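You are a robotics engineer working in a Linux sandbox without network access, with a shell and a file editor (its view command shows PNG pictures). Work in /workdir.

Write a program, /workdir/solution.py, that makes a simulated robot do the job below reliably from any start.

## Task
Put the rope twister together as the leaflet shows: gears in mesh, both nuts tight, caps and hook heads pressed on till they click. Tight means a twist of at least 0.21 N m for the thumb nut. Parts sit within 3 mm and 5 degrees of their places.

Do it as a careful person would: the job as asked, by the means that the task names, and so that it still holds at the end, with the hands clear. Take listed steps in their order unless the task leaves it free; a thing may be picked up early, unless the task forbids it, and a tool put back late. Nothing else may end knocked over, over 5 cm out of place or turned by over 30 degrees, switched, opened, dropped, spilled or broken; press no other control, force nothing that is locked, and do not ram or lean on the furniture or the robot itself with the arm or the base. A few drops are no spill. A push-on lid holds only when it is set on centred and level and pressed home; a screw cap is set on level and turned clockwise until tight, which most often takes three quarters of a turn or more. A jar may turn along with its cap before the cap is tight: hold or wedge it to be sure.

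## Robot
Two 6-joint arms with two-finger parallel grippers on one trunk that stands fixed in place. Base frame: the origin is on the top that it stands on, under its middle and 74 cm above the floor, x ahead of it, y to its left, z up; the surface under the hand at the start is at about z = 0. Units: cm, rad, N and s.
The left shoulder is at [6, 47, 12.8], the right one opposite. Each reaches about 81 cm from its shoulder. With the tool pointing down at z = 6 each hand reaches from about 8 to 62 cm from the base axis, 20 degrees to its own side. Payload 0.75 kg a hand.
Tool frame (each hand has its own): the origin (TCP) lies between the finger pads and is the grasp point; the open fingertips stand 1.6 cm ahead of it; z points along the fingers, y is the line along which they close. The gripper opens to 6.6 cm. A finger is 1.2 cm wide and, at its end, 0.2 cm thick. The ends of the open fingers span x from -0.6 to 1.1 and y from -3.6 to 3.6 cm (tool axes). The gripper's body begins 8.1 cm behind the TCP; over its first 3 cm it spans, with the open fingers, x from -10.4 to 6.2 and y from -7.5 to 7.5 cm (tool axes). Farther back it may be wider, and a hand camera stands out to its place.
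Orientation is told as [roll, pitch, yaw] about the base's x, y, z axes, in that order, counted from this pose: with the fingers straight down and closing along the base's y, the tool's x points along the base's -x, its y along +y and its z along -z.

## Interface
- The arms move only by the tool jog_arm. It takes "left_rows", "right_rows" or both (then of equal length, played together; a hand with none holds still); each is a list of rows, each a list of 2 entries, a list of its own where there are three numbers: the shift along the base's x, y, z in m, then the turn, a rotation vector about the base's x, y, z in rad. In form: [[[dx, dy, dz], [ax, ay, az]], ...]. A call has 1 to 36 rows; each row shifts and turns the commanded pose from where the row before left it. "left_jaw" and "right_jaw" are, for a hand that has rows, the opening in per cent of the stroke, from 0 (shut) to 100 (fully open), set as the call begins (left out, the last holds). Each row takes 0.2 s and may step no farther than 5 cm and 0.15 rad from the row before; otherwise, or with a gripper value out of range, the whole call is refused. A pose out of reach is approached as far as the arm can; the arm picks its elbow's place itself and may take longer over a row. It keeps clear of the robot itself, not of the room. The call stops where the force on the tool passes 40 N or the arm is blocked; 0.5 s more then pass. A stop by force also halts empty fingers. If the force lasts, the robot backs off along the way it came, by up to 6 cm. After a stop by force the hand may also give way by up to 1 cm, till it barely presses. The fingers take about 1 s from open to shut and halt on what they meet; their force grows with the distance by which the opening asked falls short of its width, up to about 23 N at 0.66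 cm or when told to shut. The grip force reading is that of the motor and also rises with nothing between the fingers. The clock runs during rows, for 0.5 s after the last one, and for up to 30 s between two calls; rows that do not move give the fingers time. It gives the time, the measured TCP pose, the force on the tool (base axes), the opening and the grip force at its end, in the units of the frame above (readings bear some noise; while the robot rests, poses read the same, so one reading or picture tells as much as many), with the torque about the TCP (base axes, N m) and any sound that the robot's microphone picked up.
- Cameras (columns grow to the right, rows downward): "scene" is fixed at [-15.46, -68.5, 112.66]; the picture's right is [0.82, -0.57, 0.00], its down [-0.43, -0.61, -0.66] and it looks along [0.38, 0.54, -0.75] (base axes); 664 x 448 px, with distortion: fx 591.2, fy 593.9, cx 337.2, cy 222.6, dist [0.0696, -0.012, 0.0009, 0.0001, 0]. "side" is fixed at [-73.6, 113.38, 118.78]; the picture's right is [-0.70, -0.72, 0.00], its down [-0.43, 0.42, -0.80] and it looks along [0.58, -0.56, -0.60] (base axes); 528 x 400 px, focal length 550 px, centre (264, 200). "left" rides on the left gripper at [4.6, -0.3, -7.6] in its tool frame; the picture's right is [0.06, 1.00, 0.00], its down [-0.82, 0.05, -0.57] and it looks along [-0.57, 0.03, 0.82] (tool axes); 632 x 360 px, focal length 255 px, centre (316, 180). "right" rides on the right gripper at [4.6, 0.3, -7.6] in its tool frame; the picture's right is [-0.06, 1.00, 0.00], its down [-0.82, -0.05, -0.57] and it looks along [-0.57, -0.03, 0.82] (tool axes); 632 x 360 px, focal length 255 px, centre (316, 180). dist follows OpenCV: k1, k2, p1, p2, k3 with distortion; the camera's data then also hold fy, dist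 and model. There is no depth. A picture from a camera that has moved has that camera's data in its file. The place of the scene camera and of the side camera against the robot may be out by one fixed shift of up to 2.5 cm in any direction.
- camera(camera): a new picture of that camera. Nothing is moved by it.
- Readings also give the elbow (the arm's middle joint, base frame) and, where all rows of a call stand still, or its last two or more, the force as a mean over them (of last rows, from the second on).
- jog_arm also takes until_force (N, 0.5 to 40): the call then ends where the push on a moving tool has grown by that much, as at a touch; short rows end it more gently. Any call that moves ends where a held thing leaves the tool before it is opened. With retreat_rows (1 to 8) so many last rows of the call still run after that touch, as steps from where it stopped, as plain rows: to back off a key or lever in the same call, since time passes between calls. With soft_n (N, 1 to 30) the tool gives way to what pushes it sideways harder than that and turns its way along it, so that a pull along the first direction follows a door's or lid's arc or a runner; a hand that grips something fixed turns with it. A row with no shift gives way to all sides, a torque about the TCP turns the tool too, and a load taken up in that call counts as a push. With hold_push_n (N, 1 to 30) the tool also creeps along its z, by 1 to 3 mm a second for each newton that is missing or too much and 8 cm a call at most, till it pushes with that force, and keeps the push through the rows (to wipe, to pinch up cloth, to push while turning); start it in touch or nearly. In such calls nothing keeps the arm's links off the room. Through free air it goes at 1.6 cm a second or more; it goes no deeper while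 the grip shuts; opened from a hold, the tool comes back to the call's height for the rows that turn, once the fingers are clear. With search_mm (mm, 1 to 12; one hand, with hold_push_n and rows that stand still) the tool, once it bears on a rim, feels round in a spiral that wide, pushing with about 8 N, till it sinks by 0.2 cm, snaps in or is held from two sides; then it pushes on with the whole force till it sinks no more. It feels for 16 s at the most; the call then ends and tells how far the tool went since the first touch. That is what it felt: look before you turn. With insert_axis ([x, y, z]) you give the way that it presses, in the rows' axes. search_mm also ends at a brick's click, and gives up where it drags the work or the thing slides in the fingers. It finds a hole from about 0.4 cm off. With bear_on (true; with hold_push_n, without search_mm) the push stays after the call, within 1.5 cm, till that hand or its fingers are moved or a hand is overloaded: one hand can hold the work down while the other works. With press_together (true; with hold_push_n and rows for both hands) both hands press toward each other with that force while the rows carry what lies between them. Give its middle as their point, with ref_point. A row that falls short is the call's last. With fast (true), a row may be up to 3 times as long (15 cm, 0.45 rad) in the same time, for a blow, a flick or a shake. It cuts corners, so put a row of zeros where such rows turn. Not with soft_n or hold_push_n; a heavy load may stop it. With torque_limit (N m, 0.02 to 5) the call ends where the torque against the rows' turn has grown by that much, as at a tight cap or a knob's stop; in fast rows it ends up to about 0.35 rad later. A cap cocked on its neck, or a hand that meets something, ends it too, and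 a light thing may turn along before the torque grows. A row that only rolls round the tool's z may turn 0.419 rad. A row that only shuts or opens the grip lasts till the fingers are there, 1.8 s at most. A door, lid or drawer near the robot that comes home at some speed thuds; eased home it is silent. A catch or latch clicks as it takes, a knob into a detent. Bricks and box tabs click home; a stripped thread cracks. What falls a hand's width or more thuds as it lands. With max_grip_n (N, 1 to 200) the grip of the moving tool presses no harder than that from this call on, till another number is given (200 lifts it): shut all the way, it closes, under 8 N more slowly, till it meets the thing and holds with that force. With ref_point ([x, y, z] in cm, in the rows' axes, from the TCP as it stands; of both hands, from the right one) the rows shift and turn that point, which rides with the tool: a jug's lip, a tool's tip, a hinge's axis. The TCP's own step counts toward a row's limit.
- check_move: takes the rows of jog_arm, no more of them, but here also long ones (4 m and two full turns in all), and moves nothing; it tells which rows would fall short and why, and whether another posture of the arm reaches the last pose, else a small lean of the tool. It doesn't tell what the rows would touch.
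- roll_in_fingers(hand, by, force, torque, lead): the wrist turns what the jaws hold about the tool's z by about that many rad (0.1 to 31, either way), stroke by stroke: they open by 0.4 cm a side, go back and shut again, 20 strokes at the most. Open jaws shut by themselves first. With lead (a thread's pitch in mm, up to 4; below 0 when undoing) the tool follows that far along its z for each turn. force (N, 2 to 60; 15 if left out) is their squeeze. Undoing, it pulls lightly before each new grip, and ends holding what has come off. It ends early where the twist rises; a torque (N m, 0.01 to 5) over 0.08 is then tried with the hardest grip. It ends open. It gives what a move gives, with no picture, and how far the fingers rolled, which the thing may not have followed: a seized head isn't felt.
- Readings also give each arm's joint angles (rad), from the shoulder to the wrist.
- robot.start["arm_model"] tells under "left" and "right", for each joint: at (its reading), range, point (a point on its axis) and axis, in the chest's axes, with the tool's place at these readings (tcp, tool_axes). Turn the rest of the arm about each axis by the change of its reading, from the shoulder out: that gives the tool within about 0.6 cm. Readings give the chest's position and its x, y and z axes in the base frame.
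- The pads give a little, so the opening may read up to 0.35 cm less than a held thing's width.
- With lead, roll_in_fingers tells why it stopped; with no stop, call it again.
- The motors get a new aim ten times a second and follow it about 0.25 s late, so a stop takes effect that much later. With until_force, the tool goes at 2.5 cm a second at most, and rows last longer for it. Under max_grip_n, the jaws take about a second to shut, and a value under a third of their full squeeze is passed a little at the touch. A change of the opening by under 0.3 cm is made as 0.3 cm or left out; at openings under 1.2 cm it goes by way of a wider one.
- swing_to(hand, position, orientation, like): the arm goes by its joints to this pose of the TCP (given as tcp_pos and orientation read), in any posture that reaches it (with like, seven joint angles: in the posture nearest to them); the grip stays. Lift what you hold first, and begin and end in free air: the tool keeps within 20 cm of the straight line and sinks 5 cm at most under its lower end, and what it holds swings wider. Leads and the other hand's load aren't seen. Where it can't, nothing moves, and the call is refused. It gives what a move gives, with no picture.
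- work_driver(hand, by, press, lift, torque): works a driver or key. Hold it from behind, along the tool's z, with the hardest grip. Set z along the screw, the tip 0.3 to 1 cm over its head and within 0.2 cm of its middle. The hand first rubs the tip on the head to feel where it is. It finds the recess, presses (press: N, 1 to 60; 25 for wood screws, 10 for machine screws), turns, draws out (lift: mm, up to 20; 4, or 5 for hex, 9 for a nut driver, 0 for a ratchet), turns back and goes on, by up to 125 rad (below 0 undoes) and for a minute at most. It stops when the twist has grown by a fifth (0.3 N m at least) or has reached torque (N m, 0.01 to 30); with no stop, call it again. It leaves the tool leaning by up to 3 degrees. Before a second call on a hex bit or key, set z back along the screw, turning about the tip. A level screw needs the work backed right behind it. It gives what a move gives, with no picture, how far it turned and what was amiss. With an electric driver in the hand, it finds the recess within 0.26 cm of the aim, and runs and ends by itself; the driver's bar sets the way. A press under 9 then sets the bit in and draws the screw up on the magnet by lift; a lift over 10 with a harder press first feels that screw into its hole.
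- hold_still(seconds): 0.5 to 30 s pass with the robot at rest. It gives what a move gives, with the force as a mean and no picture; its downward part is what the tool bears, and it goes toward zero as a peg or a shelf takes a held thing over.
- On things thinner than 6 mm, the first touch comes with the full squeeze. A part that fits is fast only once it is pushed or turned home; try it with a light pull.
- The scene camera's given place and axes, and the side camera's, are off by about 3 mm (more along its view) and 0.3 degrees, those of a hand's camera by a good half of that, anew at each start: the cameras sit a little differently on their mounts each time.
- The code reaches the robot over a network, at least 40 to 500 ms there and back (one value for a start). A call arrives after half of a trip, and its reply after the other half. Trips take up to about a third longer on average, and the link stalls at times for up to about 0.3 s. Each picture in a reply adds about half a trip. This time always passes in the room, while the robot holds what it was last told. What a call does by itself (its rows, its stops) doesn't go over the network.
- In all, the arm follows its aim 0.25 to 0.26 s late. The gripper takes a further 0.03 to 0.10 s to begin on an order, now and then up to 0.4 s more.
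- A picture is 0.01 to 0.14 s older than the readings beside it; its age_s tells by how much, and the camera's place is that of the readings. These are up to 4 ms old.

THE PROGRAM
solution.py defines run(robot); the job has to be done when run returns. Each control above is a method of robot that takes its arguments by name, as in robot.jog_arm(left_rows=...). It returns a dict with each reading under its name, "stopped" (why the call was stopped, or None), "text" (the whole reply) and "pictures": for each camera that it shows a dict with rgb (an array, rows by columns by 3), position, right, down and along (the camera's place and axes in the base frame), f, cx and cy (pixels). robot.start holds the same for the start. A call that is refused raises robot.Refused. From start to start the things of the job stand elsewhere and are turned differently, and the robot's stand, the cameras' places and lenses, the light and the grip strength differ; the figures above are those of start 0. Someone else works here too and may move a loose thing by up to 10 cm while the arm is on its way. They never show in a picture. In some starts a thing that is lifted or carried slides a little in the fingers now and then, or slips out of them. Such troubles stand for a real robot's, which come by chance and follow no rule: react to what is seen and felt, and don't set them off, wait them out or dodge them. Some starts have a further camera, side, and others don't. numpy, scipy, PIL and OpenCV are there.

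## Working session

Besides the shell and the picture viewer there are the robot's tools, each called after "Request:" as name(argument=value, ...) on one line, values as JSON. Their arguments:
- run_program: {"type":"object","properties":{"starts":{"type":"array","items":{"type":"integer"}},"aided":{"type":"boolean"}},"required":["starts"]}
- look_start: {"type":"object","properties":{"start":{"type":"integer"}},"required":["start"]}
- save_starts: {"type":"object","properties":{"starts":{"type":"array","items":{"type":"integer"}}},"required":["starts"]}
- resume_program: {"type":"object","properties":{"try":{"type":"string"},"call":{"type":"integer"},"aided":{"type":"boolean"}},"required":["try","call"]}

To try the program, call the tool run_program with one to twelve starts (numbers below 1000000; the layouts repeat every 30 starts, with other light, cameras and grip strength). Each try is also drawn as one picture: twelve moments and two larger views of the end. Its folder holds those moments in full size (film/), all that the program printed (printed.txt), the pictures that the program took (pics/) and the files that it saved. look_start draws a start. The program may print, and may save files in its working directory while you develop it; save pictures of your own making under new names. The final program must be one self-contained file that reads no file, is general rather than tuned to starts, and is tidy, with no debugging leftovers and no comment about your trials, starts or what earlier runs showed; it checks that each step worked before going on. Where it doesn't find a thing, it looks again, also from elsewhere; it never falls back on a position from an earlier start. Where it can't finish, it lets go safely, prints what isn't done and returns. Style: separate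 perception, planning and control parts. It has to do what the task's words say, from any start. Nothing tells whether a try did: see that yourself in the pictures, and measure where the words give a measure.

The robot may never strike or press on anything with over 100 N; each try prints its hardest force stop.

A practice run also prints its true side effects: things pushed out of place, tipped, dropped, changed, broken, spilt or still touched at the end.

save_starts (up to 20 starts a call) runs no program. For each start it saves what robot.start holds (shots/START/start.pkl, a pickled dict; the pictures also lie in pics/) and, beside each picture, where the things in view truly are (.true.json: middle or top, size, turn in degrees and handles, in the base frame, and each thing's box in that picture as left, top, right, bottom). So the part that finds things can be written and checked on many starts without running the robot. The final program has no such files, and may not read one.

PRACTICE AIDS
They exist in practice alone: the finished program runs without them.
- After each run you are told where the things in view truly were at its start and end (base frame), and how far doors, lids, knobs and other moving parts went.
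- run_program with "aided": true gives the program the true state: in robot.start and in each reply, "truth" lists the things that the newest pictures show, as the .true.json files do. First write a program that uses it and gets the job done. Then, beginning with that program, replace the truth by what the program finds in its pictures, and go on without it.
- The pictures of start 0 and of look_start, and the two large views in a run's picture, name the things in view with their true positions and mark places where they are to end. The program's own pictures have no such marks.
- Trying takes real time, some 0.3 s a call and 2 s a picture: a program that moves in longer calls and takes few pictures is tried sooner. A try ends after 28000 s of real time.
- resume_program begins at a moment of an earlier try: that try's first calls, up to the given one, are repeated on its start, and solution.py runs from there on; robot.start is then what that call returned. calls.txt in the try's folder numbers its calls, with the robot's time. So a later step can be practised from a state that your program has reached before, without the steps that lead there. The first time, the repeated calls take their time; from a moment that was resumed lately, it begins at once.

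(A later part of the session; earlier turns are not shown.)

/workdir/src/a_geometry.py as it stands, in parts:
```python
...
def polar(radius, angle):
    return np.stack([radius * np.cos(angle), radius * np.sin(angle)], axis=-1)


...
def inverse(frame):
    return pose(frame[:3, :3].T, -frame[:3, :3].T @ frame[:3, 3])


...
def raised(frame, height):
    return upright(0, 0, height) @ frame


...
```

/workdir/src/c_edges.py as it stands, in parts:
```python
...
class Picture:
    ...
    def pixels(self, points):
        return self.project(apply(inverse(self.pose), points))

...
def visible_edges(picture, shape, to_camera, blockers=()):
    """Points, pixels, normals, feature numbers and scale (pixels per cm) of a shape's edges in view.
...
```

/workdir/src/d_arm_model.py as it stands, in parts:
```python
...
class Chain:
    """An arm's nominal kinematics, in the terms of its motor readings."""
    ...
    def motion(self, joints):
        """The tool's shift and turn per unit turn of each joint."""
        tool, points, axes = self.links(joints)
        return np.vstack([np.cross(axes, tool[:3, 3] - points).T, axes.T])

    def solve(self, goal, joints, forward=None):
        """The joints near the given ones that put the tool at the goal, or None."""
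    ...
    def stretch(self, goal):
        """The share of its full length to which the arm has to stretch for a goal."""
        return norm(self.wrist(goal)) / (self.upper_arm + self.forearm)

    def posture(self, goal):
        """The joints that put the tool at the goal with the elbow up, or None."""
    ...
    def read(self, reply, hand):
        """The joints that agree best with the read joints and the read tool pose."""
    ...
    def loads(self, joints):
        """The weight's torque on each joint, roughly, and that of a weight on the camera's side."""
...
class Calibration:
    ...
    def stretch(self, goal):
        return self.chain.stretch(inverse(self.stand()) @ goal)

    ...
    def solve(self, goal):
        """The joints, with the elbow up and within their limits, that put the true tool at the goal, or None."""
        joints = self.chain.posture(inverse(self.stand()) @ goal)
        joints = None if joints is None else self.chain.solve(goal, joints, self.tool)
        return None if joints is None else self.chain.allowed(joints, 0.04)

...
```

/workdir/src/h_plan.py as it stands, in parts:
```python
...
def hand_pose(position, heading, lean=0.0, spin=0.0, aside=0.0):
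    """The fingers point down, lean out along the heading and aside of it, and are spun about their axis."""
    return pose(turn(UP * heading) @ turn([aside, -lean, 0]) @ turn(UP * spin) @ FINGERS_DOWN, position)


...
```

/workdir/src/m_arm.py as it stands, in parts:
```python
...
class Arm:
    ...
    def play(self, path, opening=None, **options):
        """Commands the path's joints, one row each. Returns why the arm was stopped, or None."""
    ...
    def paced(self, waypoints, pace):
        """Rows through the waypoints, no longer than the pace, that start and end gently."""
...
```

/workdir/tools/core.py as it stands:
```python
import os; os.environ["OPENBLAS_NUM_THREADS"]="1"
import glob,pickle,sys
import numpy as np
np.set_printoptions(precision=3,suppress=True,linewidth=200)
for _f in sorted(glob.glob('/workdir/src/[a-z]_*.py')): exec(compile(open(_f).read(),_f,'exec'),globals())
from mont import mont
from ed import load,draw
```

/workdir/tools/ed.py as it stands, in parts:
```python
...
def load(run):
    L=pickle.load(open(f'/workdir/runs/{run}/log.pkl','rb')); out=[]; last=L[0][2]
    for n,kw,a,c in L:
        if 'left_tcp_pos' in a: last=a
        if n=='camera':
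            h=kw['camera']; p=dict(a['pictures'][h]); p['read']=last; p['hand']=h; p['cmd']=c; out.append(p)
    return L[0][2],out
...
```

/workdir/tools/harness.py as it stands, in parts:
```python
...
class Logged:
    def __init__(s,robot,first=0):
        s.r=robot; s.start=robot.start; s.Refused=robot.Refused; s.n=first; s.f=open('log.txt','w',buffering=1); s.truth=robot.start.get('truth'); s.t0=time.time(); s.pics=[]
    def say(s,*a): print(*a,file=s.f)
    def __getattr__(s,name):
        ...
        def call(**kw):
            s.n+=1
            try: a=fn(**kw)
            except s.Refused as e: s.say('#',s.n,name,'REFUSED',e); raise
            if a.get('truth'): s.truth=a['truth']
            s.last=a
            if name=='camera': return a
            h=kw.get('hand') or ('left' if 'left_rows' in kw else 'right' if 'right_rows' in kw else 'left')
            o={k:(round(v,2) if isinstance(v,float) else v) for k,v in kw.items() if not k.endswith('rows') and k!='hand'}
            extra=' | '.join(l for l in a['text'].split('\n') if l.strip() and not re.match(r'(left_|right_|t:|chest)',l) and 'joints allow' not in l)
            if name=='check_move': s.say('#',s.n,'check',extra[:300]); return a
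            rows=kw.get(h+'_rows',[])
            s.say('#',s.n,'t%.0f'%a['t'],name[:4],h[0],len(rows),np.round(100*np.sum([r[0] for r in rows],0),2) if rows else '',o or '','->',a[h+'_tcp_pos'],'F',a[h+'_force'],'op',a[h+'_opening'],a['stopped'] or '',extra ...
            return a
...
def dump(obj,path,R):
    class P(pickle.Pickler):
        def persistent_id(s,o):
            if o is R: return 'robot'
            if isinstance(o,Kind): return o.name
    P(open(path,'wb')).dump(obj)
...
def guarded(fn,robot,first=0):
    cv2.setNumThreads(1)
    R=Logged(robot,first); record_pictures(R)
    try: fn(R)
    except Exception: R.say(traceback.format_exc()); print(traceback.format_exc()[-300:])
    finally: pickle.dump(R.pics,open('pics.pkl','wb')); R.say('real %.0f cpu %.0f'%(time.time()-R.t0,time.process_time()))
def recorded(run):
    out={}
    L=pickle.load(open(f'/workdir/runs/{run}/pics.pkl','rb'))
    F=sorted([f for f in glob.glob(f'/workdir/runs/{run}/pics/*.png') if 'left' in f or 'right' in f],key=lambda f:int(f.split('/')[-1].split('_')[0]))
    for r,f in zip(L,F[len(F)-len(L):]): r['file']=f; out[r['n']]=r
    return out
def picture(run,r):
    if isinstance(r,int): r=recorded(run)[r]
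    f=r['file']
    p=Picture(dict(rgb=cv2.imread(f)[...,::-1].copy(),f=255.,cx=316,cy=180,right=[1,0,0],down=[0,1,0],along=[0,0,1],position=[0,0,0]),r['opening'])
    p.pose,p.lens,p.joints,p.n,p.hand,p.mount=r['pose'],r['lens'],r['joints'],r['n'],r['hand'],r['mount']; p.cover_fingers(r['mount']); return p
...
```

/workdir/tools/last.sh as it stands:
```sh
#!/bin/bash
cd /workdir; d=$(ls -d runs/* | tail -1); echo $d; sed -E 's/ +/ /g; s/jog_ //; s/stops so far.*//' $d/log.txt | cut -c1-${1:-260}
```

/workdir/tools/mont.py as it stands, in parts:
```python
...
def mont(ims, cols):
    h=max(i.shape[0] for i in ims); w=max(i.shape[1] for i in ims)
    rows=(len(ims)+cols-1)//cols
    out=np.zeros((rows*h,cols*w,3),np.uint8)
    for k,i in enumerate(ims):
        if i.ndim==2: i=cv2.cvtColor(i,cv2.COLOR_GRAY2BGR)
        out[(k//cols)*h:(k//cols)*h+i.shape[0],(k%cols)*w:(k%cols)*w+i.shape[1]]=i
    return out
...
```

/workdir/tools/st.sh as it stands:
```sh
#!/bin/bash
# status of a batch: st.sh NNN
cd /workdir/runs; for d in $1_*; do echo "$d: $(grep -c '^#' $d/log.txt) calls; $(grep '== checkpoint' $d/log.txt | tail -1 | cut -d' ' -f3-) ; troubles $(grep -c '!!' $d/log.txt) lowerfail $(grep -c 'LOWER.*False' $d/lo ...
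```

```bash
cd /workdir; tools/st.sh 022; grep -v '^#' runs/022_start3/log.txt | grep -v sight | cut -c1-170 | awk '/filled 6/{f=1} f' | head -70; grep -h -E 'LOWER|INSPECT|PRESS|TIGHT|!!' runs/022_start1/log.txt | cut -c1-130
```

```text
022_start1: 530 calls; 777 filled 15 hook head real 1301 cpu 76 ; troubles 5 lowerfail 0 stocks 3 
022_start2: 554 calls; 804 filled 15 hook head real 1288 cpu 81 ; troubles 1 lowerfail 0 stocks 2 
022_start3: 351 calls; 246 filled 6 spacer real 367 cpu 48 ; troubles 10 lowerfail 0 stocks 8 
== checkpoint 246 filled 6 spacer real 367 cpu 48
PICK spacer left [33.66 31.84 0.00] yaw 0 tilt 0.0 lean 0.00 cost 0.0 
  again True 0.86 [33.68 31.91 -0.01] yaw 0 tilt 0.1 (0.2 0.7 -0.1|-1 0 -0) TRUE [33.1, 31.4, 0.7] yaw 29.0 tilt 0
  again True 0.82 [33.65 31.91 0.08] yaw 0 tilt 0.1 (-0.3 0.0 0.8|-0 -1 0) TRUE [33.1, 31.4, 0.7] yaw 29.0 tilt 0
  pinched (-1.8 -0.7 -0.0|-3 -1 0)
  load 0.91 [0.18 0.   1.92] bias (-0.5 0.1 0.3|-4 -28 -1)
  follow True 0.77 (-0.1 -0.1 0.2|-5 -5 2) [25.76 22.78 6.63] yaw 45 tilt 1.5 TRUE [25.1, 22.4, 7.2] yaw 74.0 tilt 1
  follow True 0.79 (-0.1 0.0 0.2|1 -2 -1) [25.83 22.70 5.50] yaw 45 tilt 0.0 TRUE [25.1, 22.4, 6.1] yaw 74.0 tilt 1
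  follow True 0.77 (-10.8 0.0 5.3|3 -590 20) [26.60 22.07 5.06] yaw 47 tilt 34.0 TRUE [25.0, 22.3, 6.2] yaw 74.0 tilt 1
  follow True 0.59 (0.7 0.1 -1.6|-1 -1 -6) [25.72 22.67 5.65] yaw 46 tilt 0.7 TRUE [24.9, 22.4, 7.0] yaw 73.0 tilt 35
  lined (0, 0) (0.5 0.0 0.4|11 -5 13)
LOWER spacer True h -0.52 (-1.8 1.1 -5.2|8 -5 9)
INSPECT spacer none 0.18 TRUE [24.1, 22.9, 2.7] yaw 60.0 tilt 90
STOCK missing {'spacer': 1} leaflet [47.25 18.25] ho[29 50] th[15 18] th[ 19 -17] ax[53 -8] ax[27 33] ho[21 33] ho[21 12] ho[ 40 -10]
!! TROUBLE no spacer is to be seen within reach
INSPECT spacer none 0.32 TRUE [24.1, 22.9, 2.7] yaw 60.0 tilt 90
STOCK missing {} leaflet [47.25 18.25] sp[ 49 -36] ho[29 50] th[ 19 -17] th[15 18] ax[53 -8] ax[27 33] ho[21 33] ho[ 40 -10] ho[21 12]
PICK spacer right [49.39 -36.32 0.00] yaw 0 tilt 0.0 lean 0.20 cost 3.8 spot [28.00 2.00 0.00] yaw 21 tilt 0.0
  again True 0.62 [50.72 -35.51 0.02] yaw 0 tilt 0.1 (13.3 8.1 0.2|-1 -0 0) TRUE [33.9, 22.3, 2.5] yaw 36.0 tilt 0
!! TROUBLE no spacer is to be seen within reach
INSPECT spacer none 0.34 TRUE [25.6, 25.5, 2.7] yaw -153.0 tilt 90
STOCK missing {'spacer': 1} leaflet [47.25 18.25] ho[29 50] th[15 18] th[ 19 -17] ax[53 -8] ax[27 33] ho[ 40 -10] ho[21 33] ho[21 12]
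!! TROUBLE no spacer is to be seen within reach
INSPECT spacer none 0.19 TRUE [25.6, 25.5, 2.7] yaw -153.0 tilt 90
STOCK missing {} leaflet [47.25 18.25] sp[ 54 -34] ho[29 50] th[ 19 -17] th[15 18] ax[53 -8] ax[27 33] ho[21 12] ho[ 40 -10] ho[21 33]
PICK spacer right [53.60 -34.40 0.00] yaw 0 tilt 0.0 lean 0.00 cost 2.0 spot [23.00 0.00 0.00] yaw 55 tilt 0.0
  again False 0.53 [53.60 -34.40 0.00] yaw 0 tilt 0.0 (0.0 0.0 0.0|0 0 0) TRUE [33.9, 22.3, 2.5] yaw 36.0 tilt 0
!! TROUBLE a part is not where it should be
INSPECT spacer none 0.14 TRUE [25.6, 25.5, 2.7] yaw -153.0 tilt 90
STOCK missing {'spacer': 1} leaflet [47.25 18.25] ho[29 50] th[15 18] th[ 19 -17] ax[53 -8] ax[27 34] ho[ 40 -10] ho[21 33] ho[21 12]
!! TROUBLE no spacer is to be seen within reach
INSPECT spacer none 0.16 TRUE [25.6, 25.5, 2.7] yaw -153.0 tilt 90
STOCK missing {'spacer': 1} leaflet [47.25 18.25] ho[29 50] th[15 18] th[ 19 -17] ax[53 -8] ax[27 33] ho[ 40 -10] ho[21 33] ho[21 12]
!! TROUBLE no spacer is to be seen within reach
INSPECT spacer none 0.18 TRUE [25.6, 25.5, 2.7] yaw -153.0 tilt 90
STOCK missing {} leaflet [47.25 18.25] sp[ 59 -34] ho[29 50] th[ 19 -17] th[16 18] ax[53 -8] ax[27 33] ho[21 12] ho[ 40 -10] ho[21 33]
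PICK spacer right [59.01 -33.87 0.00] yaw 1 tilt 0.0 lean 0.00 cost 2.1 spot [23.00 0.00 0.00] yaw 55 tilt 0.0
!! TROUBLE the right arm was stopped on its way
INSPECT spacer none 0.23 TRUE [25.6, 25.5, 2.7] yaw -153.0 tilt 90
PICK spacer right [59.01 -33.87 0.00] yaw 1 tilt 0.0 lean 0.20 cost 2.2 spot [28.00 2.00 0.00] yaw 66 tilt 0.0
!! TROUBLE the right arm was stopped on its way
INSPECT spacer none 0.20 TRUE [25.6, 25.5, 2.7] yaw -153.0 tilt 90
PICK spacer right [59.01 -33.87 0.00] yaw 1 tilt 0.0 lean 0.20 cost 2.8 spot [28.00 2.00 0.00] yaw -99 tilt 0.0
!! TROUBLE the right arm was stopped on its way
INSPECT spacer none 0.11 TRUE [25.6, 25.5, 2.7] yaw -153.0 tilt 90
!! TROUBLE the spacer would not go home (the right arm was stopped on its way)
real 980 cpu 178
LOWER centre gear True h 0.01 (-0.6 0.3 0.1|0 -5 1)
INSPECT centre gear h 0.04 tilt 0.5 0.87 TRUE [34.5, 19.7, 3.5] yaw 76.0 tilt 0
LOWER small gear True h 0.04 (0.0 0.2 0.4|-0 0 -6)
INSPECT small gear h -0.01 tilt 0.3 0.89 TRUE [39.0, 17.2, 3.8] yaw -20.0 tilt 0
LOWER small gear True h 0.04 (0.5 -0.2 0.4|3 -3 2)
INSPECT small gear h 0.05 tilt 0.4 0.92 TRUE [34.5, 24.9, 3.8] yaw -36.0 tilt 0
LOWER small gear True h 0.04 (1.0 -0.1 0.4|14 -9 8)
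INSPECT small gear h 0.02 tilt 0.3 0.91 TRUE [30.0, 17.1, 3.8] yaw 86.0 tilt 0
LOWER crank gear True h 0.03 (0.1 0.1 0.3|1 -7 1)
INSPECT crank gear h 0.03 tilt 0.2 0.68 TRUE [34.6, 12.6, 5.0] yaw -85.0 tilt 0
LOWER spacer True h 0.05 (-0.6 0.2 0.5|1 -12 -2)
INSPECT spacer h -0.02 tilt 0.6 0.45 TRUE [38.9, 22.3, 2.5] yaw -83.0 tilt 0
!! TROUBLE the spacer sits too badly in the fingers
INSPECT spacer none 0.25 TRUE [21.7, 20.6, 0.7] yaw -12.0 tilt 0
LOWER spacer True h 0.02 (-1.0 0.8 0.2|3 -3 -0)
INSPECT spacer h -0.48 tilt 0.6 0.60 TRUE [29.9, 22.4, 2.5] yaw 19.0 tilt 0
LOWER horseshoe plate True h -0.03 (-0.6 0.4 -0.3|5 -1 2)
INSPECT horseshoe plate h -0.02 tilt 1.2 0.91 TRUE [34.4, 20.7, 3.6] yaw -90.0 tilt 1
LOWER thumb nut True h -0.04 (-0.2 0.4 6.6|-4 14 6)
INSPECT thumb nut h 0.73 tilt 1.2 0.85 TRUE [39.0, 22.3, 5.6] yaw 177.0 tilt 0
TIGHTEN False
TIGHTEN True
INSPECT thumb nut h -0.00 tilt 0.7 0.86 TRUE [39.0, 22.4, 5.0] yaw 109.0 tilt 0
LOWER thumb nut True h -0.05 (-0.2 0.5 6.5|11 10 -3)
INSPECT thumb nut h 0.62 tilt 0.2 0.78 TRUE [30.0, 22.3, 5.6] yaw 167.0 tilt 0
TIGHTEN True
INSPECT thumb nut h -0.09 tilt 0.5 0.72 TRUE [30.0, 22.3, 5.0] yaw 98.0 tilt 0
LOWER axle cap True h -0.21 (0.1 -1.1 1.9|-4 7 4)
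PRESS True [2.0, -2.0, 18.8]
INSPECT axle cap h -0.24 tilt 0.7 0.34 TRUE [34.5, 19.8, 6.1] yaw -30.0 tilt 0
LOWER axle cap True h -0.01 (-0.2 0.6 3.9|-2 -4 -2)
PRESS True [0.7, 1.5, 17.2]
INSPECT axle cap h 0.12 tilt 0.6 0.34 TRUE [34.5, 12.9, 6.1] yaw -79.0 tilt 0
LOWER hook head True h 0.14 (-0.1 0.2 6.9|-4 -1 -1)
INSPECT hook head h 0.68 tilt 0.5 0.73 TRUE [39.0, 17.2, 7.2] yaw 165.0 tilt 1
PRESS True [1.0, 0.6, 12.4]
INSPECT hook head h 0.04 tilt 0.5 0.33 TRUE [39.0, 17.2, 6.6] yaw 169.0 tilt 1
LOWER hook head True h 0.20 (1.5 -0.5 7.5|-5 -12 -10)
INSPECT hook head h 0.92 tilt 0.5 0.54 TRUE [34.6, 24.9, 7.3] yaw 74.0 tilt 5
PRESS True [-1.2, 0.3, 14.8]
INSPECT hook head h 0.11 tilt 0.6 0.79 TRUE [34.5, 25.0, 6.6] yaw 68.0 tilt 1
!! TROUBLE a part is not where it should be
INSPECT hook head none 0.25 TRUE [39.0, 17.2, 6.6] yaw 169.0 tilt 1
!! TROUBLE the fingers did not get round the hook head
INSPECT hook head none 0.29 TRUE [39.0, 17.2, 6.6] yaw 169.0 tilt 1
!! TROUBLE a part is not where it should be
INSPECT hook head none 0.28 TRUE [39.0, 17.2, 6.6] yaw 169.0 tilt 1
!! TROUBLE the fingers did not get round the hook head
INSPECT hook head none 0.27 TRUE [39.0, 17.2, 6.6] yaw 169.0 tilt 1
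LOWER hook head True h 0.07 (-0.3 -0.2 6.2|-4 1 2)
INSPECT hook head h 0.87 tilt 1.3 0.82 TRUE [30.0, 17.1, 7.2] yaw -95.0 tilt 1
PRESS True [-0.2, -1.0, 11.3]
INSPECT hook head h -0.19 tilt 2.3 0.50 TRUE [30.0, 17.2, 6.7] yaw -89.0 tilt 1
```

View /workdir/runs/022_start1/film.png

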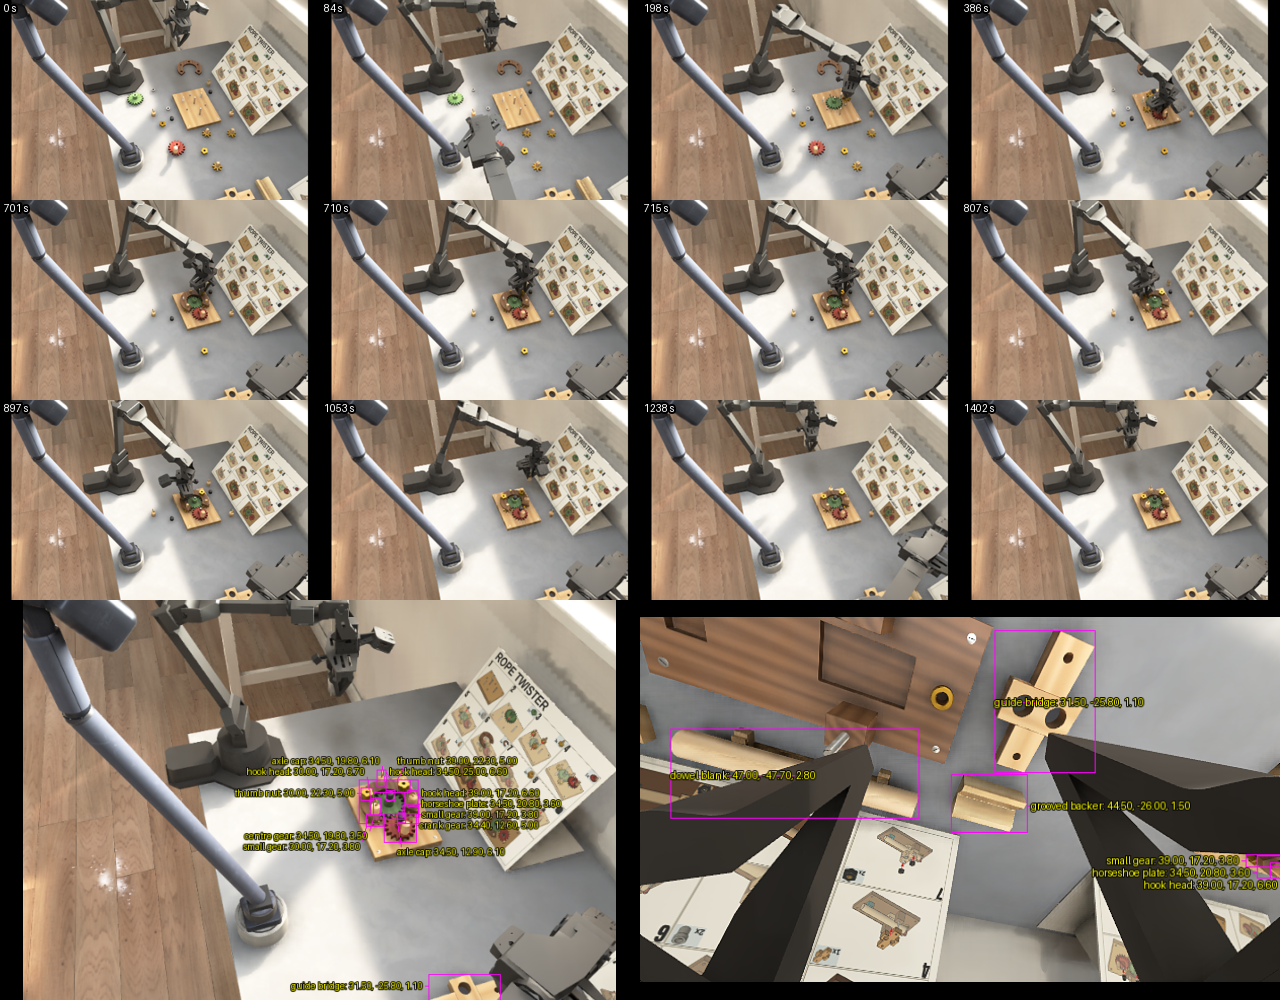

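```bash
cd /workdir; cat > tools/ev.py <<'E'
from harness import *
def events(run): return pickle.load(open(f'/workdir/runs/{run}/events.pkl','rb'))
def crop(p,T,items=(),size=100,s=3,label=''):
    u=p.pixels([T[:3,3]])[0]; M=np.array([[s,0,s*(size/2-u[0])],[0,s,s*(size/2-u[1])]])
    im=cv2.warpAffine(np.ascontiguousarray(p.rgb[...,::-1]),M,(int(size*s),)*2,flags=cv2.INTER_CUBIC)
    for (S,X),c in zip(items,[(255,0,0),(0,0,255),(0,255,0)]*9):
        for v in visible_edges(p,S,inverse(p.pose)@X)[1]: cv2.circle(im,tuple(np.rint((v*s+M[:,2])*16).astype(int)),12,c,-1,cv2.LINE_AA,4)
    cv2.putText(im,label,(3,14),0,.5,(0,255,255),1); return im
E
cd tools; python3 - <<'E'
from ev import *
ims=[]
for run in ('022_start3','022_start1'):
    r=recorded(run)
    for e in events(run):
        if e['kind']=='spacer' and e['tag'] in('pinched','follow') and e['n'] in r:
            p=picture(run,r[e['n']]); ims.append(crop(p,raised(e['pose'],.7),[(SPACER.shape,e['pose'])],90,2.6,'%s %d'%(e['tag'],e['n'])))
print(len(ims)); cv2.imwrite('/workdir/tmp/a.png',mont(ims[:24],6))
E
```

```text
16
```

View /workdir/tmp/a.png

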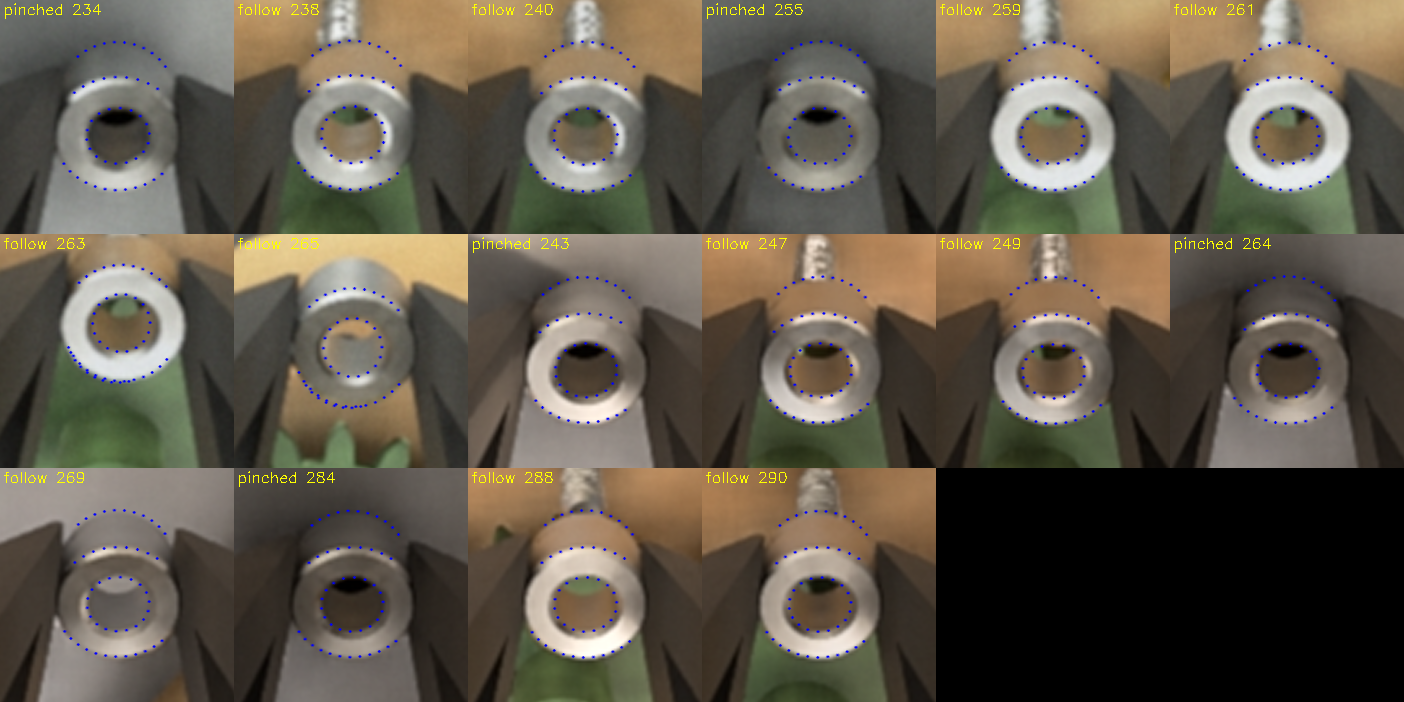

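```bash
cd /workdir; f(){ sed -E 's/ +/ /g; s/jog_ //; s/stops so far.*//' | cut -c1-190; }; grep -B12 'too badly' runs/022_start1/log.txt | grep -v sight| f; echo; grep -m1 -B14 'did not get round' runs/022_start1/log.txt | f; echo;  grep -B4 'not where' runs/022_start[12]/log.txt -h | grep -v '^#' | f; echo; grep -A1 -h 'roll J6' runs/022_start1/log.txt | grep -E 'roll|TRUE' | paste -sd' ' | sed 's/  roll/\nroll/g' | f | awk '$3<2.5 || $3>2.9' | grep -v 'J6 -2.[78]. twist 0.0' | head -50
```

```text
 again True 0.86 [21.59 20.56 -0.04] yaw -0 tilt 0.1 (0.6 0.2 -0.4|-0 -1 0) TRUE [22.2, 21.2, 0.7] yaw -10.0 tilt 0
# 258 t439 l 10 [-0.26 0.23 -5.42] -> [22.52, 20.68, 3.57] F [1.2, -1.6, 4.0] op 3.38 
 again True 0.83 [21.55 20.61 0.03] yaw -0 tilt 0.1 (-0.4 0.5 0.7|-1 -0 -0) TRUE [22.2, 21.2, 0.7] yaw -10.0 tilt 0
# 260 t442 l 12 [0. 0.02 0.3 ] -> [22.5, 20.72, 3.92] F [1.5, -0.7, 3.2] op 3.38 
# 261 t444 l 4 [-0.08 0.01 -2.03] -> [22.42, 20.74, 1.83] F [0.7, -1.1, 3.8] op 3.38 
# 263 t446 l 1 [0. 0. 0.] {'left_jaw': 0.0} -> [22.39, 20.79, 1.73] F [-0.7, 1.8, 4.3] op 1.68 
 pinched (-0.3 0.0 0.0|-2 -1 -0)
 load 0.88 [0.14 0. 1.77] bias (-0.7 0.1 0.6|-3 -29 -2)
# 265 t448 l 5 [ 0.4 -0.53 5.43] -> [22.5, 20.72, 5.97] F [-0.3, 1.4, -6.2] op 1.68 
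!! TROUBLE the spacer sits too badly in the fingers

 sight l (0.0 -0.0 -0.0|-0 -0 0)
STOCK missing {} leaflet [51. 16.75] ho[48 9]
PICK hook head left [47.81 8.72 0.00] yaw 0 tilt 0.0 lean 0.00 cost 0.4 
# 655 t1174 l 20 [ 16.52 -18.57 -9.37] {'left_jaw': 54.55} -> [48.51, 9.62, 10.06] F [-13.5, 12.4, -3.5] op 3.58 
 sight l (0.0 -0.0 -0.1|-0 -0 0)
 again True 0.76 [47.68 8.64 0.01] yaw 0 tilt 0.3 (-1.3 -0.8 0.1|2 -5 -0) TRUE [48.4, 9.5, 2.1] yaw -65.0 tilt 0
# 657 t1177 l 10 [-0.49 -0.21 -5.28] -> [48.01, 9.25, 5.03] F [5.6, -3.4, 3.1] op 3.58 
 sight l (0.0 -0.0 -0.0|0 0 0)
 again True 0.62 [47.62 8.52 -0.16] yaw 0 tilt 0.2 (-0.5 -1.2 -1.7|-4 2 -0) TRUE [48.4, 9.5, 2.1] yaw -65.0 tilt 0
# 659 t1181 l 13 [ 0.04 -0.19 1.49] -> [47.92, 9.08, 5.82] F [7.6, -7.2, 2.0] op 3.58 
# 660 t1184 l 12 [0.11 0. 0.7 ] -> [48.04, 9.13, 6.21] F [8.3, -6.7, 2.1] op 3.58 
# 661 t1187 l 12 [-0.03 -0.04 0.3 ] -> [48.03, 9.05, 6.79] F [6.3, -4.5, 2.5] op 3.58 
# 662 t1190 l 9 [-0.1 0.06 -4.9 ] -> [48.02, 9.04, 2.99] F [3.2, -2.6, 3.2] op 3.58 
 sight l (0.0 -0.0 -0.0|0 0 0)
!! TROUBLE the fingers did not get round the hook head

 again True 0.70 [47.66 8.57 -0.12] yaw -0 tilt 0.2 (-0.5 -1.2 -1.2|3 -2 -0) TRUE [48.4, 9.5, 2.1] yaw -65.0 tilt 0
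 sight l (-0.0 -0.0 0.1|-0 -0 0)
 again False 0.58 [47.66 8.57 -0.12] yaw -0 tilt 0.2 (0.0 0.0 0.0|0 0 0) TRUE [48.4, 9.5, 2.1] yaw -65.0 tilt 0
!! TROUBLE a part is not where it should be
--
 again True 0.75 [47.60 8.62 -0.23] yaw 0 tilt 0.2 (-1.5 0.2 -2.1|-1 -1 -0) TRUE [48.4, 9.5, 2.1] yaw -65.0 tilt 0
 sight l (-0.1 0.0 0.0|-0 -0 0)
 again False 0.55 [47.60 8.62 -0.23] yaw 0 tilt 0.2 (0.0 0.0 0.0|0 0 0) TRUE [48.4, 9.5, 2.1] yaw -65.0 tilt 0
!! TROUBLE a part is not where it should be


roll J6 -2.77 twist 0.14 op 2.75 lag -27 
roll J6 2.48 twist 0.19 op 2.72 lag -25 TRUE [39.0, 22.4, 5.0] yaw 119.0 tilt 0 
roll J6 2.45 twist 0.18 op 2.72 lag -27 TRUE [39.0, 22.4, 5.0] yaw 118.0 tilt 0 
roll J6 2.42 twist 0.24 op 2.72 lag -26 TRUE [39.0, 22.4, 5.0] yaw 117.0 tilt 0 
roll J6 2.40 twist 0.23 op 2.72 lag -30 TRUE [39.0, 22.4, 5.0] yaw 116.0 tilt 0 
roll J6 -2.33 twist 0.15 op 2.72 lag 0 TRUE [30.0, 22.3, 5.0] yaw 104.0 tilt 0 
roll J6 -2.33 twist 0.12 op 2.72 lag -26 TRUE [30.0, 22.3, 5.0] yaw 104.0 tilt 0 
roll J6 -2.36 twist 0.18 op 2.72 lag -29 TRUE [30.0, 22.4, 5.0] yaw 102.0 tilt 0 
roll J6 -2.39 twist 0.29 op 2.72 lag -32 TRUE [30.0, 22.3, 5.0] yaw 101.0 tilt 0 
roll J6 -2.43 twist 0.26 op 2.74 lag -20 TRUE [30.0, 22.3, 5.0] yaw 99.0 tilt 0 
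roll J6 -2.45 twist 0.30 op 2.74 lag -34 TRUE [30.0, 22.4, 5.0] yaw 98.0 tilt 0
```

```bash
cd /workdir; sed -n '655,658p' runs/022_start1/calls.txt | cut -c1-300; ls runs/022_start1 | head -20; du -sh runs/022_start1; df -h /workdir | tail -1; grep -h lined runs/022_*/log.txt | awk '{print $4,$5,$6,$7,$8}' | head -50 | paste -sd' ' | fold -w 200
```

```text
655 1173.8 s jog_arm
656 1174.0 s camera
657 1176.9 s jog_arm
658 1177.2 s camera
calls.txt
ck
events.pkl
film
film.png
log.txt
pics
pics.pkl
printed.txt
solution.py
93M	runs/022_start1
/dev/vda        252G  2.9G   79G   4% /
(-0.3 -0.7 -0.0|-3 2 5) (-0.2 0.6 0.5|-0 4 -7) (0.1 -0.3 -0.8|2 2 1) (0.3 -0.1 0.2|18 -1 7) (0.0 0.2 0.2|0 2 6) (-0.0 -0.0 0.1|1 -8 -3) (-0.4 -0.2 -0.6|2 -1 -5) (0.1 -0.1 0.3|2 -2 7) (0.3 0.5 0.2|-5 1
4 3) (0.5 0.3 0.3|7 6 -3) (0.2 0.3 0.0|-1 11 5) (-0.2 -0.1 0.5|-1 -0 -3) (-0.6 -0.0 -0.4|-2 5 -0) (0.6 0.2 0.8|-5 -9 -5) (-0.4 -0.2 -0.3|-6 2 2) (0.1 -0.5 0.7|-3 1 8) (0.3 0.6 -0.6|3 3 -10) (0.5 0.0 -
0.0|1 -1 -11) (-0.3 0.7 0.4|8 -3 14) (-0.3 -0.4 0.4|-4 -5 7) (0.7 0.1 -0.2|6 -5 -1) (0.1 -0.8 -0.2|3 2 -2) (-0.1 0.1 -0.2|-0 -3 1) (0.1 -0.8 0.4|-10 -6 1) (0.0 0.8 -0.7|-3 2 -4) (-0.2 -0.3 1.0|2 5 5) 
(0.3 -0.6 0.3|-2 -1 -5) (0.7 -0.3 0.7|-2 3 -5) (-0.2 0.2 0.3|0 0 -4) (0.2 -0.1 -0.0|-2 3 1) (-0.6 0.2 0.7|-0 2 -6) (0.7 -0.3 0.1|-5 -2 -11) (0.1 -0.8 -1.6|3 8 -7) (1.2 -0.7 -0.4|1 -11 1) (0.6 -0.2 -1.
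0|2 2 -6) (0.3 -0.2 2.0|-5 -4 -0) (-0.0 0.1 0.8|2 -11 -1) (0.5 0.0 0.4|11 -5 13)
```

```bash
cd /workdir; python3 - <<'E'
p='tools/harness.py'; s=open(p).read()
s=s.replace("s.pics=[]\n","s.pics=[]; s.moves=[]\n",1)
s=s.replace("            if name=='camera': return a\n","            if name=='camera': return a\n            s.moves.append((s.n,name,kw,{k:v for k,v in a.items() if k not in('pictures','text')}))\n")
s=s.replace("finally: pickle.dump(R.pics,open('pics.pkl','wb'));","finally: pickle.dump(R.pics,open('pics.pkl','wb')); pickle.dump(R.moves,open('moves.pkl','wb'));")
open(p,'w').write(s)
E
cat > solution.py <<'E'
import sys; sys.path.insert(0,'/workdir/tools')
from harness import *
def main(R):
    L=Arm(R,'left'); out=[]
    for r in (24,32,40,47,52,55,57):
        q=L.solve(hand_pose([*(L.chain.shoulder[:2]+polar(r,-.15)),11],-.15,0,.5))
        L.play(L.paced([q],3.)); rec=[(L.command-L.joints)]
        for sg in (1,-1,1,-1):
            d=sg*np.array([.03,.05,.05,.05,.04,.04])*[1,1,1,1,1,1]
            d[2]=d[2] if r<54 else d[2]
            try: L.play([L.command+(q+d-L.command)*k/7 for k in range(1,8)]); rec.append(L.command-L.joints)
            except Trouble: break
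        R.say('r',r,'q',q.round(2),'load',L.chain.loads(q)[0].round(2)); [R.say('     ',(1e3*x).round()) for x in rec]
def run(robot): guarded(main,robot)
E
```

```text
(no output)
```

Request:
run_program(starts=[1,3], aided=true)

```text
start 1: the program ran to its end; ended at 71 s after 35 calls; force stops 2, the hardest at 42 N; side effects: twist leaflet is still touched; picture: runs/023_start1/film.png
truly, at the start (base frame, cm): centre gear middle [9.1, 31.9, 1.7], turned 10.0 degrees; crank gear middle [19.0, 0.1, 3.2], turned -120.0 degrees; horseshoe plate middle [42.1, 45.4, 0.5], turned -106.0 degrees; small gear middle [43.9, 0.2, 2.0], turned 75.0 degrees; small gear middle [31.5, -12.1, 2.0], turned -67.0 degrees; small gear middle [33.8, 3.3, 2.0], turned -42.0 degrees; plate spacer middle [22.2, 21.2, 0.7], turned -10.0 degrees; plate spacer middle [18.9, 34.9, 0.7], turned 23.0 degrees; hook head middle [48.4, 9.5, 2.1], turned -65.0 degrees; hook head middle [46.6, 30.5, 2.1], turned 14.0 degrees; hook head middle [14.8, 20.0, 2.1], turned 106.0 degrees; thumb nut middle [17.1, 13.3, 0.9], turned -42.0 degrees; axle cap middle [22.1, 15.3, 0.8], turned 1.0 degrees; thumb nut middle [29.3, -4.6, 0.9], turned -51.0 degrees; axle cap middle [45.5, 25.4, 0.8], turned 40.0 degrees; dowel blank middle [47.0, -47.7, 2.8], turned -90.0 degrees
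truly, at the end (base frame, cm): centre gear middle [9.1, 31.9, 1.7], turned 10.0 degrees; crank gear middle [19.0, 0.1, 3.2], turned -120.0 degrees; horseshoe plate middle [42.1, 45.4, 0.5], turned -106.0 degrees; small gear middle [43.9, 0.2, 2.0], turned 75.0 degrees; small gear middle [31.5, -12.1, 2.0], turned -67.0 degrees; small gear middle [33.8, 3.3, 2.0], turned -42.0 degrees; plate spacer middle [22.2, 21.2, 0.7], turned -10.0 degrees; plate spacer middle [18.9, 34.9, 0.7], turned 23.0 degrees; hook head middle [48.4, 9.5, 2.1], turned -65.0 degrees; hook head middle [46.6, 30.5, 2.1], turned 14.0 degrees; hook head middle [14.8, 20.0, 2.1], turned 106.0 degrees; thumb nut middle [17.1, 13.3, 0.9], turned -42.0 degrees; axle cap middle [22.1, 15.3, 0.8], turned 1.0 degrees; thumb nut middle [29.3, -4.6, 0.9], turned -51.0 degrees; axle cap middle [45.5, 25.4, 0.8], turned 40.0 degrees; dowel blank middle [47.0, -47.7, 2.8], turned -90.0 degrees

start 3: the program ran to its end; ended at 61 s after 35 calls; force stops 13, the hardest at 58 N; side effects: twist leaflet is still touched; picture: runs/023_start3/film.png
truly, at the start (base frame, cm): centre gear middle [2.2, 32.9, 1.7], turned -110.0 degrees; crank gear middle [17.6, -1.3, 3.2], turned -166.0 degrees; horseshoe plate middle [29.8, 49.8, 0.5], turned -142.0 degrees; small gear middle [14.5, 10.5, 2.0], turned 75.0 degrees; small gear middle [39.5, 2.0, 2.0], turned 94.0 degrees; small gear middle [27.6, -10.9, 2.0], turned -167.0 degrees; plate spacer middle [33.1, 31.4, 0.7], turned 29.0 degrees; plate spacer middle [13.3, 33.9, 0.7], turned 126.0 degrees; hook head middle [20.2, 12.0, 2.1], turned -43.0 degrees; hook head middle [20.5, 32.5, 2.1], turned -165.0 degrees; hook head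 middle [38.7, -10.4, 2.1], turned 96.0 degrees; thumb nut middle [14.8, 17.9, 0.9], turned -124.0 degrees; axle cap middle [26.5, 32.9, 0.8], turned 153.0 degrees; thumb nut middle [17.8, -17.0, 0.9], turned -44.0 degrees; axle cap middle [51.9, -9.2, 0.8], turned -38.0 degrees; dowel blank middle [42.0, -47.7, 2.8], turned -90.0 degrees
truly, at the end (base frame, cm): centre gear middle [2.2, 32.9, 1.7], turned -110.0 degrees; crank gear middle [17.6, -1.3, 3.2], turned -166.0 degrees; horseshoe plate middle [29.8, 49.8, 0.5], turned -142.0 degrees; small gear middle [14.5, 10.5, 2.0], turned 75.0 degrees; small gear middle [39.5, 2.0, 2.0], turned 94.0 degrees; small gear middle [27.6, -10.9, 2.0], turned -167.0 degrees; plate spacer middle [33.1, 31.4, 0.7], turned 29.0 degrees; plate spacer middle [13.3, 33.9, 0.7], turned 126.0 degrees; hook head middle [20.2, 12.0, 2.1], turned -43.0 degrees; hook head middle [20.5, 32.5, 2.1], turned -165.0 degrees; hook head middle [38.7, -10.4, 2.1], turned 96.0 degrees; thumb nut middle [14.8, 17.9, 0.9], turned -124.0 degrees; axle cap middle [26.5, 32.9, 0.8], turned 153.0 degrees; thumb nut middle [17.8, -17.0, 0.9], turned -44.0 degrees; axle cap middle [52.0, -10.5, 0.8], turned -36.0 degrees; dowel blank middle [42.0, -47.7, 2.8], turned -90.0 degrees
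```

```bash
cd /workdir; paste <(grep -v '^#' runs/023_start1/log.txt) <(grep -v '^#' runs/023_start3/log.txt | sed 's/^r.*//') | sed -E 's/ +/ /g'
```

```text
r 24 q [ 0.15 -0.31 2.3 0. 1.15 0.5 ] load [ 0. 3.51 4.43 -0. -0. -0. ]	
 [ 6. -1. 3. -2. -17. 9.]	 [ -3. 12. 10. 2. -12. 7.]
 [ 5. 22. 2. 3. -5. 10.]	 [-3. 20. 2. 6. 2. -4.]
 [ -1. -7. -15. -5. -9. 2.]	 [ -9. -12. -13. -0. -10. -10.]
 [ 9. 26. -2. 4. 0. 10.]	 [-1. 22. 5. 6. -4. -4.]
 [ 1. -4. -14. -1. -11. 3.]	 [ -8. -16. -14. -0. -8. -6.]
r 32 q [ 0.15 -0.05 2.03 0. 1.16 0.5 ] load [ 0. 5.67 4.44 -0. -0. -0. ]	
 [ 6. 17. -22. 0. 9. 9.]	 [ -0. 19. -26. 7. 11. -2.]
 [ 5. 14. -2. 2. 7. 5.]	 [-2. 12. -0. 5. 6. -5.]
 [ -4. -14. -18. -4. -1. -2.]	 [ -6. -20. -15. 2. -5. -5.]
 [ 2. 18. -5. 6. 9. 0.]	 [ 0. 15. -3. 9. 7. 1.]
 [ -4. -14. -19. -3. -4. -2.]	 [ -6. -28. -14. 4. 0. -9.]
r 40 q [0.15 0.2 1.71 0. 1.23 0.5 ] load [ 0. 7.74 4.57 -0. -0. -0. ]	
 [ 7. 17. -32. -2. 20. 7.]	 [ -1. 10. -18. 7. 5. -1.]
 [ 6. 14. -8. 3. 8. 3.]	 [-1. 7. 1. 9. 7. 3.]
 [ -1. -24. -15. -4. -7. 3.]	 [ -7. -33. -11. 2. -5. -9.]
 [ 5. 15. -8. 6. 13. 3.]	 [-2. 13. -3. 9. 9. -4.]
 [ -2. -18. -27. -4. -1. -5.]	 [ -8. -32. -15. 4. -6. -10.]
r 47 q [0.15 0.42 1.37 0. 1.35 0.5 ] load [ 0. 9.52 4.73 -0. -0. -0. ]	
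 [ 2. 13. -27. 6. 14. 2.]	 [ -0. 15. -27. 6. 13. 3.]
 [ 3. 12. -12. 5. 11. 3.]	 [ 2. 13. -7. 12. 12. -11.]
 [ -4. -27. -26. -2. 1. -5.]	 [ -4. -38. -13. -0. -6. -7.]
 [ 5. 8. -3. 2. 12. 8.]	 [ 1. 9. -2. 8. 8. 1.]
 [ -3. -31. -17. -0. -1. -5.]	 [ -5. -39. -18. -1. -2. -10.]
r 52 q [0.15 0.61 1.05 0. 1.47 0.5 ] load [ 0. 10.81 4.83 -0. -0. -0. ]	
 [ 5. 13. -30. -0. 15. 6.]	 [0. 0. 0. 0. 0. 0.]
 [ 4. 13. -12. 3. 11. 1.]	 [ 34. 106. -18. 34. 1. 14.]
 [ -2. -25. -39. -3. 8. -5.]	 [0. 0. 0. 0. 0. 0.]
 [ 5. 12. -17. 5. 18. 4.]	 [0. 0. 0. 0. 0. 0.]
 [ 2. -31. -26. -9. 7. 2.]	 [ -4. 1. -8. -10. -2. -4.]
r 55 q [0.15 0.76 0.79 0. 1.59 0.5 ] load [ 0. 11.6 4.85 -0. -0. -0. ]	
 [ -4. 27. -40. -3. 9. 23.]	 [0. 0. 0. 0. 0. 0.]
 [ 11. 42. -13. -4. 14. 32.]	 [0. 0. 0. 0. 0. 0.]
 [ -7. -9. -37. -6. 2. 7.]	 [0. 0. 0. 0. 0. 0.]
 [10. 38. 3. -4. 6. 29.]	 [0. 0. 0. 0. 0. 0.]
 [ -5. -16. -22. -14. -5. 14.]	 [0. 0. 0. 0. 0. 0.]
r 57 q [0.15 0.91 0.51 0. 1.72 0.5 ] load [ 0. 12.18 4.8 -0. -0. -0. ]	
 [ -9. 71. -71. -11. 15. 43.]	 [0. 0. 0. 0. 0. 0.]
 [ 7. 79. -15. -18. -9. 25.]	 [0. 0. 0. 0. 0. 0.]
 [0. 0. 0. 0. 0. 0.]	 [0. 0. 0. 0. 0. 0.]
 [ 7. 73. -8. -16. -20. 20.]	 [0. 0. 0. 0. 0. 0.]
 [0. 0. 0. 0. 0. 0.]	 [0. 0. 0. 0. 0. 0.]
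real 35 cpu 1	
```

```bash
cd /workdir/tools; python3 - <<'E'
from harness import *
st=pickle.load(open('/workdir/shots/1/start.pkl','rb')); C=Chain(st,'left')
for lean in (0,.2,.35):
  for r in (20,30,40,47,50,53,55,57,60,63):
    o=[]
    for z in (2,7):
        T=hand_pose([*(C.shoulder[:2]+polar(r,-.5)),z],-.5,lean); q=C.posture(T)
        if q is not None: o.append('%.3f %s'%(C.stretch(T),(1e3*np.linalg.lstsq(C.motion(q),np.r_[-UP,0,0,0],rcond=1e-3)[0][[1,2,4]]).round()))
    if o and (lean==0 or r>52): print(lean,r,*o)
E
```

```text
0 20 0.363 [ 34.  15. -49.] 0.405 [ 23.  21. -44.]
0 30 0.518 [ 25.  11. -36.] 0.548 [ 19.  17. -36.]
0 40 0.677 [ 19.  10. -29.] 0.700 [ 15.  15. -30.]
0 47 0.790 [ 15.  10. -26.] 0.810 [ 11.  16. -28.]
0 50 0.839 [ 14.  11. -25.] 0.858 [ 10.  18. -27.]
0 53 0.888 [ 12.  12. -25.] 0.905 [  8.  20. -28.]
0 55 0.920 [ 11.  14. -25.] 0.937 [  5.  24. -29.]
0 57 0.953 [  9.  17. -26.] 0.969 [  0.  33. -33.]
0.2 53 0.822 [ 15.  10. -25.] 0.841 [ 11.  17. -27.]
0.2 55 0.855 [ 14.  11. -24.] 0.872 [ 10.  18. -27.]
0.2 57 0.887 [ 13.  12. -24.] 0.904 [  8.  19. -28.]
0.2 60 0.936 [ 10.  15. -25.] 0.952 [  4.  26. -30.]
0.2 63 0.985 [  3.  28. -31.]
0.35 53 0.773 [ 17.   9. -26.] 0.791 [ 13.  15. -27.]
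0.35 55 0.805 [ 16.   9. -25.] 0.823 [ 12.  15. -27.]
0.35 57 0.838 [ 15.  10. -24.] 0.855 [ 11.  16. -27.]
0.35 60 0.887 [ 13.  11. -24.] 0.903 [  9.  18. -27.]
0.35 63 0.936 [ 11.  13. -24.] 0.951 [  5.  24. -29.]
```

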